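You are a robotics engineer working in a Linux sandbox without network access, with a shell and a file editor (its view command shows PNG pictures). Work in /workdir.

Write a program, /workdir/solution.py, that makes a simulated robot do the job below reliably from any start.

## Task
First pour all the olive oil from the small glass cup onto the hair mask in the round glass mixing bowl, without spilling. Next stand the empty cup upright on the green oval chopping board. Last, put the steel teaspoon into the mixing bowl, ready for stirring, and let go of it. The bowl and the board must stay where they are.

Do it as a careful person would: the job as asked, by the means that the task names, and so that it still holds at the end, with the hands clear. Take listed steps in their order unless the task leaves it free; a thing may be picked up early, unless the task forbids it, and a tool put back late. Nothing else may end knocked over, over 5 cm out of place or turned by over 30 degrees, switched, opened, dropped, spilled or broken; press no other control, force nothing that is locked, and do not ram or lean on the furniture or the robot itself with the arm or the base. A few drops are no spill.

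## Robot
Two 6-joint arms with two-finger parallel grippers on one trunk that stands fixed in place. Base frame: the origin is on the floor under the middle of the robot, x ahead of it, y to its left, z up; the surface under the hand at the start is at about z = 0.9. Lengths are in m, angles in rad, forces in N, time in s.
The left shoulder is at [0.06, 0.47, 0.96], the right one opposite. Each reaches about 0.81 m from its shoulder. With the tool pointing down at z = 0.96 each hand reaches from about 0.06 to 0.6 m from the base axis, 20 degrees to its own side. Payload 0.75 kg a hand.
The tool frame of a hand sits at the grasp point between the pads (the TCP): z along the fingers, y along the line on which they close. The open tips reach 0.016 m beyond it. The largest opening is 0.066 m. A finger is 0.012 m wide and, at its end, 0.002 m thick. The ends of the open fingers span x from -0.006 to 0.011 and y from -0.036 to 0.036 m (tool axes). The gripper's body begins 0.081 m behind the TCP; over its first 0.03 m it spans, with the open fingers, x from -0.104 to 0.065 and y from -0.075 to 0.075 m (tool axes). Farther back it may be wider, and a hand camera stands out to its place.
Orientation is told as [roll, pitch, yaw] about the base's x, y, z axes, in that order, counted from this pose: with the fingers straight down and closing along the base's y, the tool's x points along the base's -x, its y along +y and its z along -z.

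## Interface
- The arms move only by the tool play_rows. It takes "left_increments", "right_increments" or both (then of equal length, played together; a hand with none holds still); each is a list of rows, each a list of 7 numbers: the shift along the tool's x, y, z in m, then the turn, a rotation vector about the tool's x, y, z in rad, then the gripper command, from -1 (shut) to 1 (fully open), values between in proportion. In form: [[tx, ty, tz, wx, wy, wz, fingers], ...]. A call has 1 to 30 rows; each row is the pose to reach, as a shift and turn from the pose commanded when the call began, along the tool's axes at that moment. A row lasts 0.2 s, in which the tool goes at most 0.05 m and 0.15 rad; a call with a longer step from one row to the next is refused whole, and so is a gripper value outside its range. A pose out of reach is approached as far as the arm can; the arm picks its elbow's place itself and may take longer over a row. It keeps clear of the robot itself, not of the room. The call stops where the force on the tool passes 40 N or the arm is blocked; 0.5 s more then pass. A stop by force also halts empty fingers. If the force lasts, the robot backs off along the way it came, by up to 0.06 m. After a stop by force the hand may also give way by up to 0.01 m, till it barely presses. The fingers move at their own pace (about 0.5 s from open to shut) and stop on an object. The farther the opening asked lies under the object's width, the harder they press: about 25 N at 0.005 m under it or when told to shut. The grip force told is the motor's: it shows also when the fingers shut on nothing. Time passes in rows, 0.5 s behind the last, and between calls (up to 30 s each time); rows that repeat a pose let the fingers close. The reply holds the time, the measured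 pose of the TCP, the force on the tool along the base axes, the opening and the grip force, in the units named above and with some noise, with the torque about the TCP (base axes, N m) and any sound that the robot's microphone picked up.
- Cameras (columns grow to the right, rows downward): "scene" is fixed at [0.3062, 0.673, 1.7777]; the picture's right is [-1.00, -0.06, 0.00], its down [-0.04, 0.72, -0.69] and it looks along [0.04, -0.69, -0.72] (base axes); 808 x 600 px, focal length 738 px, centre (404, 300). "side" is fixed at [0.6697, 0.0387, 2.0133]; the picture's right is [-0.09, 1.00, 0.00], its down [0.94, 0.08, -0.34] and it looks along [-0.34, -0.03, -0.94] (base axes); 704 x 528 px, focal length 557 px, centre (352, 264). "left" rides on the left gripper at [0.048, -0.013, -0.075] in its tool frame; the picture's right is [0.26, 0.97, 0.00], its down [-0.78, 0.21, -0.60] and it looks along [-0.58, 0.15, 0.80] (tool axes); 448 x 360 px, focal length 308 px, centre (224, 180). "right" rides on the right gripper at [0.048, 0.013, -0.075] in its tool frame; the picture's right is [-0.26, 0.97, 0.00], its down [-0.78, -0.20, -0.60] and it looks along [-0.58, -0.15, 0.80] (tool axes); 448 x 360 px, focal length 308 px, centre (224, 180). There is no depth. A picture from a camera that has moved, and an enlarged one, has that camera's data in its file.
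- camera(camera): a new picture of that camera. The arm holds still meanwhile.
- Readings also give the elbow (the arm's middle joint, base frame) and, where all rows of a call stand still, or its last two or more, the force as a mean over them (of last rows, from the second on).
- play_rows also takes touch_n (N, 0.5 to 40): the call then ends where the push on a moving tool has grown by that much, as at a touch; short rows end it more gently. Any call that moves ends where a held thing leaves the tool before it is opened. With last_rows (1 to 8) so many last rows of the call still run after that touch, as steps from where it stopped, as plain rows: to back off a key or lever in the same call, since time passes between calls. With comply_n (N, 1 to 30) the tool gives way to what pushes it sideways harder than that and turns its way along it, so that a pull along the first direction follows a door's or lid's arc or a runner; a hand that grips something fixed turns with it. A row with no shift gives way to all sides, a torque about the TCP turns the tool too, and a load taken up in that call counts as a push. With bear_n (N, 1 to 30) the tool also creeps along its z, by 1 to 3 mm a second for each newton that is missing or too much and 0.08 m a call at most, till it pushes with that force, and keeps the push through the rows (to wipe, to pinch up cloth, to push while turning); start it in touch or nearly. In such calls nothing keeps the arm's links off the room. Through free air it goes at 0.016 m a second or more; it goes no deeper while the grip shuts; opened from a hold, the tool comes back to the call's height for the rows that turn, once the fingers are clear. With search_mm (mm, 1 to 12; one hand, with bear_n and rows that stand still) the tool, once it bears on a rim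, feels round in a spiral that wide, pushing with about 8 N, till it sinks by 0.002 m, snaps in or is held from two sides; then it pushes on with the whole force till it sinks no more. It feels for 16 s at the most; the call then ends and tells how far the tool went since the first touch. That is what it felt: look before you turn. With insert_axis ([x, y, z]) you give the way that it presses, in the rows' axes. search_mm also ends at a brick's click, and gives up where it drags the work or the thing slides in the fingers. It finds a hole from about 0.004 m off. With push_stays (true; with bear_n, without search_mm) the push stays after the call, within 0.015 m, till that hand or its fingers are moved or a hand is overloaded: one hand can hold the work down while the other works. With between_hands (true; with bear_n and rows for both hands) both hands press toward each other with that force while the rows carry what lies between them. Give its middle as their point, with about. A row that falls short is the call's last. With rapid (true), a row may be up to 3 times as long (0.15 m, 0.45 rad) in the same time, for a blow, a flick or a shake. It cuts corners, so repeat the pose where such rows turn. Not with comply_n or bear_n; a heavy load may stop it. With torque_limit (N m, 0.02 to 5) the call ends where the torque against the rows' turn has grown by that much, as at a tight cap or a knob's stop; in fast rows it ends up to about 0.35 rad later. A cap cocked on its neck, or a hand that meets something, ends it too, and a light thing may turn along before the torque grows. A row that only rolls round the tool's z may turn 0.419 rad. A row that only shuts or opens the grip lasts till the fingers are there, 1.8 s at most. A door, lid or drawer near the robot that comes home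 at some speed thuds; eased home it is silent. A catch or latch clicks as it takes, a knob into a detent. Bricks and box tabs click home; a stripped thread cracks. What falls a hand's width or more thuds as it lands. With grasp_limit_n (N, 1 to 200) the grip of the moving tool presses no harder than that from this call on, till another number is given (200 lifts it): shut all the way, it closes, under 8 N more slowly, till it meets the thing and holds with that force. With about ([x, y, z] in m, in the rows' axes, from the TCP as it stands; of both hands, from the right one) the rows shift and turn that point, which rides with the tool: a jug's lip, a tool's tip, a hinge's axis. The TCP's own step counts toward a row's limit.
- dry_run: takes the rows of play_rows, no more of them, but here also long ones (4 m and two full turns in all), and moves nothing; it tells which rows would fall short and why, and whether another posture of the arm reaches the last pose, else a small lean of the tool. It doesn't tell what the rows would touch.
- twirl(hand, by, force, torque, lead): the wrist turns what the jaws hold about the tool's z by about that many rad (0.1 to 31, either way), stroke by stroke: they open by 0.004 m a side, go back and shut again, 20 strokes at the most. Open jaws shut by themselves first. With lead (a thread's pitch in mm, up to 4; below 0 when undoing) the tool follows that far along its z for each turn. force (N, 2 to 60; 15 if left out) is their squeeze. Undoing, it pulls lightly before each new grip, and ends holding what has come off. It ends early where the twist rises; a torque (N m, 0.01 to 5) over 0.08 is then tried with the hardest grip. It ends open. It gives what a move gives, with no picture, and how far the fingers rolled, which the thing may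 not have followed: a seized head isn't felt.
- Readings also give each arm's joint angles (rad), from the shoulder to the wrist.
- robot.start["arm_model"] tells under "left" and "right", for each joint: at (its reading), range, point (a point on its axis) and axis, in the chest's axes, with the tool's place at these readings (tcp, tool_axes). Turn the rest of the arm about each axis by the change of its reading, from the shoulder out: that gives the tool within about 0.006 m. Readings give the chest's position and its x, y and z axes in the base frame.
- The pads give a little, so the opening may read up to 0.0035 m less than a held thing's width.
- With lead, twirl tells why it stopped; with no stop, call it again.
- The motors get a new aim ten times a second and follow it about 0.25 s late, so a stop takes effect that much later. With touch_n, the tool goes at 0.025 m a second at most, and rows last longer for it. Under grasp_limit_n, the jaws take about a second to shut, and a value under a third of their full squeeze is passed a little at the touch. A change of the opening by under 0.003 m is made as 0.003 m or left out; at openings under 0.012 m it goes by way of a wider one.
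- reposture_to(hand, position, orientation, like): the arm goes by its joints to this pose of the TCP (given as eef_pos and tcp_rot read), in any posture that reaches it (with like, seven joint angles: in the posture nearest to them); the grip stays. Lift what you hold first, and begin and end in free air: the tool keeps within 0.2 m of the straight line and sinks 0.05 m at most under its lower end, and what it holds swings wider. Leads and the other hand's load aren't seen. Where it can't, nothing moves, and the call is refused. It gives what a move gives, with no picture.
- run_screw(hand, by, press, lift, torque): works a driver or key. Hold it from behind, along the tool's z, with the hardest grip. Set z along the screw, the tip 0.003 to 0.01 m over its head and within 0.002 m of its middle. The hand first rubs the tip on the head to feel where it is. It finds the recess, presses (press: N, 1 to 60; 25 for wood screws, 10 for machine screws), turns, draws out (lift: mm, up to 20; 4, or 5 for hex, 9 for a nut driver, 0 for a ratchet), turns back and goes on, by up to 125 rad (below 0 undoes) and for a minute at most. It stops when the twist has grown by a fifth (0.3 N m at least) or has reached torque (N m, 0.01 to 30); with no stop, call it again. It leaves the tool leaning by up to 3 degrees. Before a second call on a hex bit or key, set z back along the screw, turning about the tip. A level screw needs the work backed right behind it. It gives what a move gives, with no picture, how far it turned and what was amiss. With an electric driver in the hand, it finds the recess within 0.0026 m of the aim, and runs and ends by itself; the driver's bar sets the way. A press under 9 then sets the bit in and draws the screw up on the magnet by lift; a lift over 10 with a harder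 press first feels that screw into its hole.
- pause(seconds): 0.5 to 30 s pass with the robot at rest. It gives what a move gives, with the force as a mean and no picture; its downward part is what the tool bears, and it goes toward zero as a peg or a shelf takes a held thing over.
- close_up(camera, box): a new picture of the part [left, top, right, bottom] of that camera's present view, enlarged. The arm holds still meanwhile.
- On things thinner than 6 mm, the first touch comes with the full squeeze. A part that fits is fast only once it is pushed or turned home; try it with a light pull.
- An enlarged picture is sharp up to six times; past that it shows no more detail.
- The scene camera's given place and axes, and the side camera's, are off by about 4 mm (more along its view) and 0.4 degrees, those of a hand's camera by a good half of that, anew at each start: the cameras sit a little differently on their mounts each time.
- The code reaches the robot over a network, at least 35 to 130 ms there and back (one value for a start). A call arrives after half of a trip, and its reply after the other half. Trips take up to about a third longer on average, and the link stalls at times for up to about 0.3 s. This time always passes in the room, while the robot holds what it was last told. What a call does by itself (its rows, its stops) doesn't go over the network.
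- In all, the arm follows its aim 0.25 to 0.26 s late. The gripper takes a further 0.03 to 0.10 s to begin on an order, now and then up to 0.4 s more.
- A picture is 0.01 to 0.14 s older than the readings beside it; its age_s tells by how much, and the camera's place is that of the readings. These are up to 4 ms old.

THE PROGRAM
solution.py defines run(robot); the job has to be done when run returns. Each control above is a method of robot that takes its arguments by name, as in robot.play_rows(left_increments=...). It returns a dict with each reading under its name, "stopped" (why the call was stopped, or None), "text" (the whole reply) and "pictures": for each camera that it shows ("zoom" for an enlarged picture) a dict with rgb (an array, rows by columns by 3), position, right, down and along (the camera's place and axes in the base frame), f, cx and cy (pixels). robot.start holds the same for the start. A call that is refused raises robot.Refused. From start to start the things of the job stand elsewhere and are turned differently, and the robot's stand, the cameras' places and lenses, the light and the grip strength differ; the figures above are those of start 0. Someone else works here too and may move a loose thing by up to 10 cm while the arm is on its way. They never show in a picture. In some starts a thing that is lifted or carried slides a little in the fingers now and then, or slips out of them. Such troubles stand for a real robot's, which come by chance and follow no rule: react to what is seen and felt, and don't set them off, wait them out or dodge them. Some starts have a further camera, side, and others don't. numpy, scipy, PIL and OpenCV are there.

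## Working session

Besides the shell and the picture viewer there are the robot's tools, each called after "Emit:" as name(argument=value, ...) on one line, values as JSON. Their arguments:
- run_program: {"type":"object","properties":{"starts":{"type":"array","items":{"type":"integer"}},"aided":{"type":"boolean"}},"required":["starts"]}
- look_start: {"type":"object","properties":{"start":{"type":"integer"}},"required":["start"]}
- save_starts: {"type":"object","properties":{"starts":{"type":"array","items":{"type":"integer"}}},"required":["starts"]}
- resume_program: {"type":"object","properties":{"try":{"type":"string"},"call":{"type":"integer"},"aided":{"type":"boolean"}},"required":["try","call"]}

Start 0 reads:
t: 0.0
left_eef_pos: [0.3003, 0.47, 1.158]
left_tcp_rot: [0.0, 0.007, 0.004]
left_contact_force: [-0.8, 0.5, 0.3]
left_torque: [-0.01, -0.04, -0.03]
left_grip_width: 0.066
left_gripper_force: 0.0
left_joint angles: [0.0, -0.337, 0.0, 1.585, 0.0, 1.901, 0.002]
left_elbow: [0.0171, 0.4701, 1.263]
right_eef_pos: [0.3006, -0.4701, 1.1579]
right_tcp_rot: [0.002, 0.008, -0.001]
right_contact_force: [1.2, -0.4, 0.9]
right_torque: [-0.02, 0.01, 0.05]
right_grip_width: 0.066
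right_gripper_force: 0.0
right_joint angles: [-0.002, -0.335, 0.0, 1.585, 0.002, 1.901, -0.002]
right_elbow: [0.018, -0.4699, 1.2631]
chest position: [-0.0, 0.0, 0.96]
chest axes: [[1.0, 0.0, 0.0], [0.0, 1.0, 0.0], [0.0, 0.0, 1.0]]
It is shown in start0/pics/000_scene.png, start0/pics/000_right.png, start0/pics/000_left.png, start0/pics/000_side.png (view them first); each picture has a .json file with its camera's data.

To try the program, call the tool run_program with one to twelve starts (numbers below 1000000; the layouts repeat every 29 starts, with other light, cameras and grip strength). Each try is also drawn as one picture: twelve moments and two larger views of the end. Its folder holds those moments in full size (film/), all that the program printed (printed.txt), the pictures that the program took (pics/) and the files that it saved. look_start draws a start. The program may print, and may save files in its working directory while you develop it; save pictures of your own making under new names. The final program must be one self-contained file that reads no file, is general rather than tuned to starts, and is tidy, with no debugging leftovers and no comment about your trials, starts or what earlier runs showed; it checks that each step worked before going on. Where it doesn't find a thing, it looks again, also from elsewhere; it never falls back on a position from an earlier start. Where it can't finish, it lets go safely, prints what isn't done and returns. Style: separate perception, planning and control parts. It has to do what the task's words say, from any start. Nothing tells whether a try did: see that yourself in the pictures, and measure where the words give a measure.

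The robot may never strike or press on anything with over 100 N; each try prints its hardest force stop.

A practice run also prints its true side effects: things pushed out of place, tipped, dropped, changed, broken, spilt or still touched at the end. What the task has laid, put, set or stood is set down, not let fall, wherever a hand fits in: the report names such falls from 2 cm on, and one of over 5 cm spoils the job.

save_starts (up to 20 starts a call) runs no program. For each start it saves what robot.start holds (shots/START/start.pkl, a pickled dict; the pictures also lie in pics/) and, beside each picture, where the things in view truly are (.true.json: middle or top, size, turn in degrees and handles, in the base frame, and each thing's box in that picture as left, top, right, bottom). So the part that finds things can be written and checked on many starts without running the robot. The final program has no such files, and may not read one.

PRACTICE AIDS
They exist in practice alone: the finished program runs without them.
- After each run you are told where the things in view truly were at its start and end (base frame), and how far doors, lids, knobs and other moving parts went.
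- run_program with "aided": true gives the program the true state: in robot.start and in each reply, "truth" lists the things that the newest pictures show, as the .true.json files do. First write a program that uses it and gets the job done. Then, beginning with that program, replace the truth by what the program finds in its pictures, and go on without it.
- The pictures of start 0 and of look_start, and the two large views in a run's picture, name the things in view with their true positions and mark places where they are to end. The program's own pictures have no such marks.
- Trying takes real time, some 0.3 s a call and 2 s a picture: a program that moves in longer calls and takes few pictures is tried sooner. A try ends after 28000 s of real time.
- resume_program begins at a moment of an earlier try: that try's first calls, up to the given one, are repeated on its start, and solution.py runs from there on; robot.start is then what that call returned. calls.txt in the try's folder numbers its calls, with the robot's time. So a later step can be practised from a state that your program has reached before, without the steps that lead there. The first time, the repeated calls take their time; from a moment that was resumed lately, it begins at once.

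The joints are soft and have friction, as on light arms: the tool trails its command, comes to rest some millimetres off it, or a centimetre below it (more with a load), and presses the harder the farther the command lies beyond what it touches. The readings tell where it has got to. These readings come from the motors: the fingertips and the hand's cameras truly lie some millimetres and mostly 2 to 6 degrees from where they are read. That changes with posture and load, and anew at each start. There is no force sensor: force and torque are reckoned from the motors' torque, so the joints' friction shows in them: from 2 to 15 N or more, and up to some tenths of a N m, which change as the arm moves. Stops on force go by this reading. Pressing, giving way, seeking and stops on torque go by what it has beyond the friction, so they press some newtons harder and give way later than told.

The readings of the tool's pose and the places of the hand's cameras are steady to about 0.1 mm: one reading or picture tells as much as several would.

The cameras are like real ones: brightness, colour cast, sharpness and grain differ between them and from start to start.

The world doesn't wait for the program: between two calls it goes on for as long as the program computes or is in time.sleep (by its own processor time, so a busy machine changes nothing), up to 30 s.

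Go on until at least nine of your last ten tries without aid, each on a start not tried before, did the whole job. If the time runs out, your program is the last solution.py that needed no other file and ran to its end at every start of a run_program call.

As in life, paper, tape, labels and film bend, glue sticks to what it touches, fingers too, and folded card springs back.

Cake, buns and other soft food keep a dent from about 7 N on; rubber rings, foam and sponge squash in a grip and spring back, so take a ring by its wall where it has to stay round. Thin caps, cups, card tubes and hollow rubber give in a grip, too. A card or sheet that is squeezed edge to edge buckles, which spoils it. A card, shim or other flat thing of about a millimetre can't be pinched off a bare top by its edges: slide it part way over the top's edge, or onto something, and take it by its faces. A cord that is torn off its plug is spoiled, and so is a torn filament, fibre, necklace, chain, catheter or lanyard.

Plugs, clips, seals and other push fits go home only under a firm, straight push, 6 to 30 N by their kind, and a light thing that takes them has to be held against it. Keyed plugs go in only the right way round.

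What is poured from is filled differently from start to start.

```bash
cd /workdir; ls -laR . | head -50; for f in start0/pics/*.json; do echo $f; cat $f; echo; done; nproc; free -g; python3 -c "import cv2, scipy, numpy; print(cv2.__version__, scipy.__version__, numpy.__version__)"; python3 --version; pip list 2>/dev/null
```

```text
.:
total 16
drwxr-xr-x  4 agent agent 4096 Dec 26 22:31 .
drwxr-xr-x 22 root  root  4096 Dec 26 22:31 ..
drwxr-xr-x  2 agent agent 4096 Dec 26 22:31 pics
drwxr-xr-x  3 agent agent 4096 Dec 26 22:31 start0

./pics:
total 8
drwxr-xr-x 2 agent agent 4096 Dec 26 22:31 .
drwxr-xr-x 4 agent agent 4096 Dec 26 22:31 ..

./start0:
total 12
drwxr-xr-x 3 agent agent 4096 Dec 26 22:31 .
drwxr-xr-x 4 agent agent 4096 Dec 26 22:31 ..
drwxr-xr-x 2 agent agent 4096 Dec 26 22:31 pics

./start0/pics:
total 1692
drwxr-xr-x 2 agent agent   4096 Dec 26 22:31 .
drwxr-xr-x 3 agent agent   4096 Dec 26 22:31 ..
-rw-r--r-- 1 agent agent    196 Jan  1  1970 000_left.json
-rw-r--r-- 1 agent agent 230505 Jan  1  1970 000_left.png
-rw-r--r-- 1 agent agent    200 Jan  1  1970 000_right.json
-rw-r--r-- 1 agent agent 223116 Jan  1  1970 000_right.png
-rw-r--r-- 1 agent agent    197 Jan  1  1970 000_scene.json
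-rw-r--r-- 1 agent agent 683114 Jan  1  1970 000_scene.png
-rw-r--r-- 1 agent agent    195 Jan  1  1970 000_side.json
-rw-r--r-- 1 agent agent 563435 Jan  1  1970 000_side.png
start0/pics/000_left.json
{"position": [0.2529, 0.457, 1.233], "right": [-0.2563, 0.9666, 0.0014], "down": [0.7795, 0.2058, 0.5917], "along": [0.5716, 0.1528, -0.8062], "f": 308.0, "cx": 224.0, "cy": 180.0, "age_s": 0.099}
start0/pics/000_right.json
{"position": [0.2535, -0.4575, 1.2334], "right": [0.2595, 0.9657, -0.001], "down": [0.7799, -0.2089, 0.5899], "along": [0.5696, -0.1539, -0.8075], "f": 308.0, "cx": 224.0, "cy": 180.0, "age_s": 0.103}
start0/pics/000_scene.json
{"position": [0.3062, 0.673, 1.7777], "right": [-0.9983, -0.0581, 0.0], "down": [-0.0418, 0.7187, -0.694], "along": [0.0403, -0.6929, -0.7199], "f": 738.2, "cx": 404.0, "cy": 300.0, "age_s": 0.096}
start0/pics/000_side.json
{"position": [0.6697, 0.0387, 2.0133], "right": [-0.0852, 0.9964, 0.0], "down": [0.9371, 0.0801, -0.3398], "along": [-0.3386, -0.029, -0.9405], "f": 557.2, "cx": 352.0, "cy": 264.0, "age_s": 0.1}
2
               total        used        free      shared  buff/cache   available
Mem:               3           0           3           0           0           3
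Swap:              0           0           0
4.12.0 1.16.1 2.3.5
Python 3.13.15
```

View /workdir/start0/pics/000_scene.png

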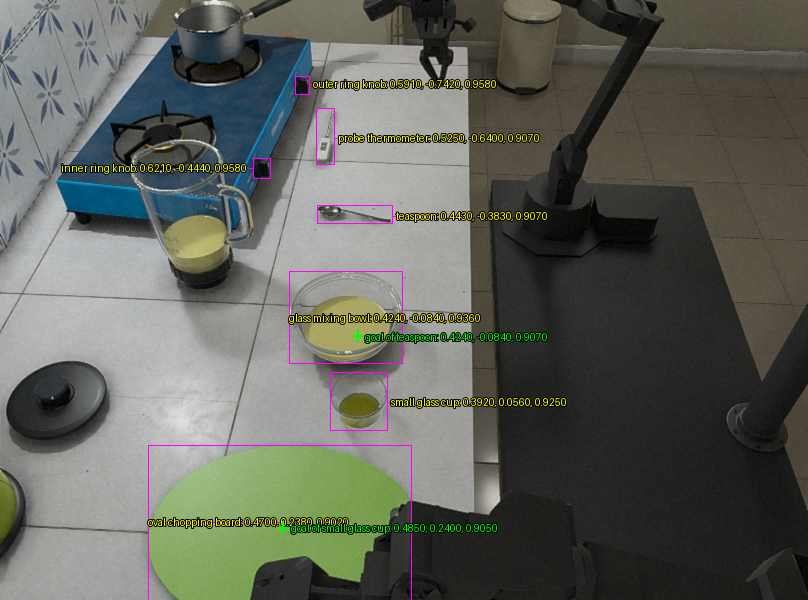

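View /workdir/start0/pics/000_side.png

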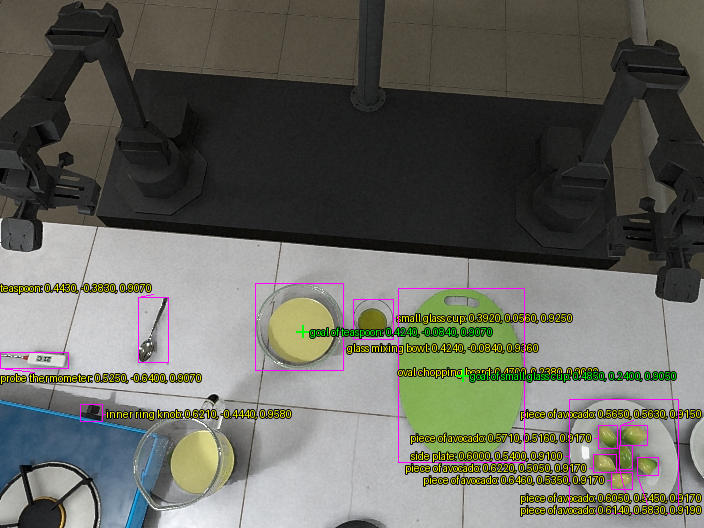

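View /workdir/start0/pics/000_left.png

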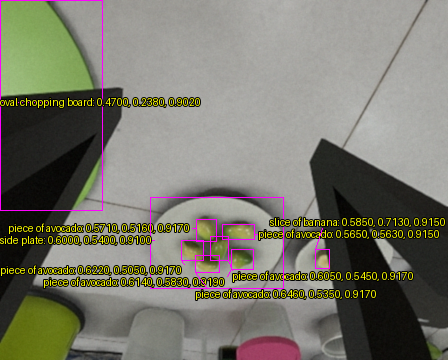

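View /workdir/start0/pics/000_right.png

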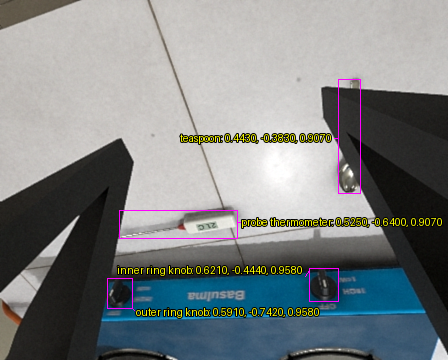

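Emit:
save_starts(starts=[0,1,2,3,4,5,6,7,8,9,10,11,12,13,14,15,16,17,18,19])

```text
shots/0: start.pkl, pics/000_scene.true.json, pics/000_right.true.json, pics/000_left.true.json, pics/000_side.true.json
shots/1: start.pkl, pics/000_scene.true.json, pics/000_right.true.json, pics/000_left.true.json, pics/000_side.true.json
shots/2: start.pkl, pics/000_scene.true.json, pics/000_right.true.json, pics/000_left.true.json, pics/000_side.true.json
shots/3: start.pkl, pics/000_scene.true.json, pics/000_right.true.json, pics/000_left.true.json, pics/000_side.true.json
shots/4: start.pkl, pics/000_scene.true.json, pics/000_right.true.json, pics/000_left.true.json, pics/000_side.true.json
shots/5: start.pkl, pics/000_scene.true.json, pics/000_right.true.json, pics/000_left.true.json, pics/000_side.true.json
shots/6: start.pkl, pics/000_scene.true.json, pics/000_right.true.json, pics/000_left.true.json, pics/000_side.true.json
shots/7: start.pkl, pics/000_scene.true.json, pics/000_right.true.json, pics/000_left.true.json, pics/000_side.true.json
shots/8: start.pkl, pics/000_scene.true.json, pics/000_right.true.json, pics/000_left.true.json, pics/000_side.true.json
shots/9: start.pkl, pics/000_scene.true.json, pics/000_right.true.json, pics/000_left.true.json, pics/000_side.true.json
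shots/10: start.pkl, pics/000_scene.true.json, pics/000_right.true.json, pics/000_left.true.json, pics/000_side.true.json
shots/11: start.pkl, pics/000_scene.true.json, pics/000_right.true.json, pics/000_left.true.json, pics/000_side.true.json
shots/12: start.pkl, pics/000_scene.true.json, pics/000_right.true.json, pics/000_left.true.json, pics/000_side.true.json
shots/13: start.pkl, pics/000_scene.true.json, pics/000_right.true.json, pics/000_left.true.json, pics/000_side.true.json
shots/14: start.pkl, pics/000_scene.true.json, pics/000_right.true.json, pics/000_left.true.json, pics/000_side.true.json
shots/15: start.pkl, pics/000_scene.true.json, pics/000_right.true.json, pics/000_left.true.json, pics/000_side.true.json
shots/16: start.pkl, pics/000_scene.true.json, pics/000_right.true.json, pics/000_left.true.json, pics/000_side.true.json
shots/17: start.pkl, pics/000_scene.true.json, pics/000_right.true.json, pics/000_left.true.json, pics/000_side.true.json
shots/18: start.pkl, pics/000_scene.true.json, pics/000_right.true.json, pics/000_left.true.json, pics/000_side.true.json
shots/19: start.pkl, pics/000_scene.true.json, pics/000_right.true.json, pics/000_left.true.json, pics/000_side.true.json
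```

Emit:
save_starts(starts=[20,21,22,23,24,25,26,27,28,29,30,31,32,33,34,35,36,37,38,39])

```text
shots/20: start.pkl, pics/000_scene.true.json, pics/000_right.true.json, pics/000_left.true.json, pics/000_side.true.json
shots/21: start.pkl, pics/000_scene.true.json, pics/000_right.true.json, pics/000_left.true.json, pics/000_side.true.json
shots/22: start.pkl, pics/000_scene.true.json, pics/000_right.true.json, pics/000_left.true.json, pics/000_side.true.json
shots/23: start.pkl, pics/000_scene.true.json, pics/000_right.true.json, pics/000_left.true.json, pics/000_side.true.json
shots/24: start.pkl, pics/000_scene.true.json, pics/000_right.true.json, pics/000_left.true.json, pics/000_side.true.json
shots/25: start.pkl, pics/000_scene.true.json, pics/000_right.true.json, pics/000_left.true.json, pics/000_side.true.json
shots/26: start.pkl, pics/000_scene.true.json, pics/000_right.true.json, pics/000_left.true.json, pics/000_side.true.json
shots/27: start.pkl, pics/000_scene.true.json, pics/000_right.true.json, pics/000_left.true.json, pics/000_side.true.json
shots/28: start.pkl, pics/000_scene.true.json, pics/000_right.true.json, pics/000_left.true.json, pics/000_side.true.json
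shots/29: start.pkl, pics/000_scene.true.json, pics/000_right.true.json, pics/000_left.true.json, pics/000_side.true.json
shots/30: start.pkl, pics/000_scene.true.json, pics/000_right.true.json, pics/000_left.true.json, pics/000_side.true.json
shots/31: start.pkl, pics/000_scene.true.json, pics/000_right.true.json, pics/000_left.true.json, pics/000_side.true.json
shots/32: start.pkl, pics/000_scene.true.json, pics/000_right.true.json, pics/000_left.true.json, pics/000_side.true.json
shots/33: start.pkl, pics/000_scene.true.json, pics/000_right.true.json, pics/000_left.true.json, pics/000_side.true.json
shots/34: start.pkl, pics/000_scene.true.json, pics/000_right.true.json, pics/000_left.true.json, pics/000_side.true.json
shots/35: start.pkl, pics/000_scene.true.json, pics/000_right.true.json, pics/000_left.true.json, pics/000_side.true.json
shots/36: start.pkl, pics/000_scene.true.json, pics/000_right.true.json, pics/000_left.true.json, pics/000_side.true.json
shots/37: start.pkl, pics/000_scene.true.json, pics/000_right.true.json, pics/000_left.true.json, pics/000_side.true.json
shots/38: start.pkl, pics/000_scene.true.json, pics/000_right.true.json, pics/000_left.true.json, pics/000_side.true.json
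shots/39: start.pkl, pics/000_scene.true.json, pics/000_right.true.json, pics/000_left.true.json, pics/000_side.true.json
```

```bash
cd /workdir; ls -la shots/0 shots/0/pics; cat shots/0/pics/000_scene.true.json; python3 -c "
import pickle,pprint
d=pickle.load(open('shots/0/start.pkl','rb'))
for k,v in d.items():
    if k=='pictures':
        for c,p in v.items(): print(c,{a:(b if a!='rgb' else b.shape) for a,b in p.items()})
    else: print(k); pprint.pprint(v,width=200)
"
```

```text
shots/0:
total 3472
drwxr-xr-x  3 agent agent    4096 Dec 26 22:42 .
drwxr-xr-x 42 agent agent    4096 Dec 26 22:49 ..
drwxr-xr-x  2 agent agent    4096 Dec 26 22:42 pics
-rw-r--r--  1 agent agent 3542233 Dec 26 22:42 start.pkl

shots/0/pics:
total 1728
drwxr-xr-x 2 agent agent   4096 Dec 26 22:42 .
drwxr-xr-x 3 agent agent   4096 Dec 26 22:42 ..
-rw-r--r-- 1 agent agent    196 Jan  1  1970 000_left.json
-rw-r--r-- 1 agent agent 227023 Jan  1  1970 000_left.png
-rw-r--r-- 1 agent agent   2749 Jan  1  1970 000_left.true.json
-rw-r--r-- 1 agent agent    200 Jan  1  1970 000_right.json
-rw-r--r-- 1 agent agent 227029 Jan  1  1970 000_right.png
-rw-r--r-- 1 agent agent   2607 Jan  1  1970 000_right.true.json
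-rw-r--r-- 1 agent agent    197 Jan  1  1970 000_scene.json
-rw-r--r-- 1 agent agent 703309 Jan  1  1970 000_scene.png
-rw-r--r-- 1 agent agent   2693 Jan  1  1970 000_scene.true.json
-rw-r--r-- 1 agent agent    195 Jan  1  1970 000_side.json
-rw-r--r-- 1 agent agent 561849 Jan  1  1970 000_side.png
-rw-r--r-- 1 agent agent   2865 Jan  1  1970 000_side.true.json
{"time_s": 0.0, "things": [{"name": "small glass cup", "centre": [0.392, 0.056, 0.925], "size": [0.079, 0.077, 0.051], "yaw": -1.0, "tilt": 0, "foot_top_z": [0.9, 0.951], "box": [330, 372, 387, 430]}, {"name": "glass mixing bowl", "centre": [0.424, -0.084, 0.936], "size": [0.168, 0.166, 0.071], "yaw": 3.0, "tilt": 0, "foot_top_z": [0.9, 0.971], "box": [289, 271, 402, 363]}, {"name": "green chopping board", "top": [0.485, 0.24, 0.905], "size": [0.18, 0.16], "yaw": 0.0}, {"name": "teaspoon", "centre": [0.443, -0.383, 0.907], "size": [0.14, 0.029, 0.014], "yaw": -7.0, "tilt": 0, "foot_top_z": [0.9, 0.914], "handles": [[0.424, -0.381, 0.907]], "box": [317, 205, 392, 223]}, {"name": "probe thermometer", "centre": [0.525, -0.64, 0.907], "size": [0.196, 0.024, 0.015], "yaw": -90.0, "tilt": 0, "foot_top_z": [0.9, 0.915], "box": [316, 108, 334, 164]}, {"name": "piece of avocado", "centre": [0.571, 0.516, 0.917], "size": [0.044, 0.027, 0.021], "yaw": -150.0, "tilt": 0, "foot_top_z": [0.906, 0.927]}, {"name": "piece of avocado", "centre": [0.565, 0.563, 0.915], "size": [0.048, 0.035, 0.018], "yaw": -70.0, "tilt": 0, "foot_top_z": [0.906, 0.924]}, {"name": "inner ring knob", "centre": [0.621, -0.444, 0.958], "handles": [[0.614, -0.443, 0.958]], "moves": "turns", "axis": [-0.99, 0.1, 0.0], "pivot": [0.63, -0.444, 0.958], "now": 0.0, "shut_open": [0.0, 150.0], "box": [253, 158, 270, 178]}, {"name": "oval chopping board", "centre":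 [0.47, 0.238, 0.902], "size": [0.343, 0.248, 0.005], "yaw": 0.0, "tilt": 0, "foot_top_z": [0.9, 0.905], "box": [148, 445, 411, 600]}, {"name": "piece of avocado", "centre": [0.605, 0.545, 0.917], "size": [0.042, 0.028, 0.022], "yaw": -15.0, "tilt": 0, "foot_top_z": [0.906, 0.929]}, {"name": "side plate", "centre": [0.6, 0.54, 0.91], "size": [0.2, 0.197, 0.02], "yaw": -90.0, "tilt": 0, "foot_top_z": [0.9, 0.92]}, {"name": "piece of avocado", "centre": [0.622, 0.505, 0.917], "size": [0.042, 0.032, 0.022], "yaw": 60.0, "tilt": 0, "foot_top_z": [0.906, 0.928]}, {"name": "piece of avocado", "centre": [0.614, 0.583, 0.919], "size": [0.032, 0.032, 0.025], "yaw": 140.0, "tilt": 0, "foot_top_z": [0.906, 0.931]}, {"name": "piece of avocado", "centre": [0.646, 0.535, 0.917], "size": [0.039, 0.028, 0.021], "yaw": -80.0, "tilt": 0, "foot_top_z": [0.906, 0.927]}, {"name": "outer ring knob", "centre": [0.591, -0.742, 0.958], "handles": [[0.584, -0.741, 0.958]], "moves": "turns", "axis": [-0.99, 0.1, 0.0], "pivot": [0.6, -0.743, 0.958], "now": 0.0, "shut_open": [0.0, 150.0], "box": [295, 76, 309, 94]}, {"name": "slice of banana", "centre": [0.585, 0.713, 0.915], "size": [0.028, 0.032, 0.018], "yaw": -11.0, "tilt": 0, "foot_top_z": [0.906, 0.924]}]}stopped
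None
text
('t: 0.0\n'
 'left_eef_pos: [0.3003, 0.47, 1.158]\n'
 'left_tcp_rot: [0.0, 0.007, 0.004]\n'
 'left_contact_force: [-0.8, 0.5, 0.3]\n'
 'left_torque: [-0.01, -0.04, -0.03]\n'
 'left_grip_width: 0.066\n'
 'left_gripper_force: 0.0\n'
 'left_joint angles: [0.0, -0.337, 0.0, 1.585, 0.0, 1.901, 0.002]\n'
 'left_elbow: [0.0171, 0.4701, 1.263]\n'
 'right_eef_pos: [0.3006, -0.4701, 1.1579]\n'
 'right_tcp_rot: [0.002, 0.008, -0.001]\n'
 'right_contact_force: [1.2, -0.4, 0.9]\n'
 'right_torque: [-0.02, 0.01, 0.05]\n'
 'right_grip_width: 0.066\n'
 'right_gripper_force: 0.0\n'
 'right_joint angles: [-0.002, -0.335, 0.0, 1.585, 0.002, 1.901, -0.002]\n'
 'right_elbow: [0.018, -0.4699, 1.2631]\n'
 'chest position: [-0.0, 0.0, 0.96]\n'
 'chest axes: [[1.0, 0.0, 0.0], [0.0, 1.0, 0.0], [0.0, 0.0, 1.0]]')
t
0.0
left_eef_pos
[0.3003, 0.47, 1.158]
left_tcp_rot
[0.0, 0.007, 0.004]
left_contact_force
[-0.8, 0.5, 0.3]
left_torque
[-0.01, -0.04, -0.03]
left_grip_width
0.066
left_gripper_force
0.0
left_joint angles
[0.0, -0.337, 0.0, 1.585, 0.0, 1.901, 0.002]
left_elbow
[0.0171, 0.4701, 1.263]
right_eef_pos
[0.3006, -0.4701, 1.1579]
right_tcp_rot
[0.002, 0.008, -0.001]
right_contact_force
[1.2, -0.4, 0.9]
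right_torque
[-0.02, 0.01, 0.05]
right_grip_width
0.066
right_gripper_force
0.0
right_joint angles
[-0.002, -0.335, 0.0, 1.585, 0.002, 1.901, -0.002]
right_elbow
[0.018, -0.4699, 1.2631]
chest position
[-0.0, 0.0, 0.96]
chest axes
[[1.0, 0.0, 0.0], [0.0, 1.0, 0.0], [0.0, 0.0, 1.0]]
scene {'position': array([0.3062, 0.673 , 1.7777]), 'right': array([-0.9983, -0.0581,  0.    ]), 'down': array([-0.0418,  0.7187, -0.694 ]), 'along': array([ 0.0403, -0.6929, -0.7199]), 'f': 738.2, 'cx': 404.0, 'cy': 300.0, 'age_s': 0.096, 'rgb': (600, 808, 3)}
right {'position': array([ 0.2535, -0.4575,  1.2334]), 'right': array([ 0.2595,  0.9657, -0.001 ]), 'down': array([ 0.7799, -0.2089,  0.5899]), 'along': array([ 0.5696, -0.1539, -0.8075]), 'f': 308.0, 'cx': 224.0, 'cy': 180.0, 'age_s': 0.103, 'rgb': (360, 448, 3)}
left {'position': array([0.2529, 0.457 , 1.233 ]), 'right': array([-0.2563,  0.9666,  0.0014]), 'down': array([0.7795, 0.2058, 0.5917]), 'along': array([ 0.5716,  0.1528, -0.8062]), 'f': 308.0, 'cx': 224.0, 'cy': 180.0, 'age_s': 0.099, 'rgb': (360, 448, 3)}
side {'position': array([0.6697, 0.0387, 2.0133]), 'right': array([-0.0852,  0.9964,  0.    ]), 'down': array([ 0.9371,  0.0801, -0.3398]), 'along': array([-0.3386, -0.029 , -0.9405]), 'f': 557.2, 'cx': 352.0, 'cy': 264.0, 'age_s': 0.1, 'rgb': (528, 704, 3)}
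arm_model
{'left': {'at': [-0.00052, -0.33685, 0.0, 1.58528, 0.00035, 1.90084, 0.00209],
          'axis': [[0.0, 0.0, -1.0], [-0.0006, 1.0, 0.0], [0.0, 0.0, 0.0], [-0.0006, 1.0, 0.0], [-0.9485, -0.0005, -0.3167], [-0.0004, 1.0, -0.0004], [0.0077, 0.0004, 1.0]],
          'point': [[0.06, 0.47, -0.0481], [0.06, 0.47, 0.0], [0.06, 0.47, 0.0], [0.0171, 0.47, 0.3028], [0.2068, 0.4701, 0.3662], [0.3016, 0.4701, 0.3978], [0.3008, 0.4701, 0.2931]],
          'range': [[-3.05433, 3.05433], [-1.81514, 1.22173], [0.0, 0.0], [0.03491, 3.10669], [-3.05433, 3.05433], [-1.8326, 2.19911], [-3.05433, 3.05433]],
          'slides': [False, False, False, False, False, False, False],
          'tcp': [0.3002, 0.4701, 0.1981],
          'tool_axes': [[-1.0, -0.0033, 0.0069], [-0.0033, 1.0, -0.0003], [-0.0069, -0.0004, -1.0]]},
 'right': {'at': [-0.00209, -0.33493, 0.0, 1.58406, 0.0014, 1.90154, -0.00157],
           'axis': [[0.0, 0.0, 1.0], [0.0021, 1.0, 0.0], [0.0, 0.0, 0.0], [0.0021, 1.0, 0.0], [0.9487, -0.002, 0.3162], [0.0016, 1.0, 0.0013], [-0.009, 0.0013, -1.0]],
           'point': [[0.06, -0.47, -0.048], [0.06, -0.47, 0.0], [0.06, -0.47, 0.0], [0.0176, -0.4699, 0.3029], [0.2074, -0.4703, 0.3661], [0.3022, -0.4705, 0.3978], [0.3013, -0.4704, 0.293]],
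           'range': [[-3.05433, 3.05433], [-1.81514, 1.22173], [0.0, 0.0], [0.03491, 3.10669], [-3.05433, 3.05433], [-1.8326, 2.19911], [-3.05433, 3.05433]],
           'slides': [False, False, False, False, False, False, False],
           'tcp': [0.3005, -0.4702, 0.198],
           'tool_axes': [[-1.0, 0.0009, 0.0082], [0.0009, 1.0, 0.0013], [-0.0082, 0.0013, -1.0]]}}
```

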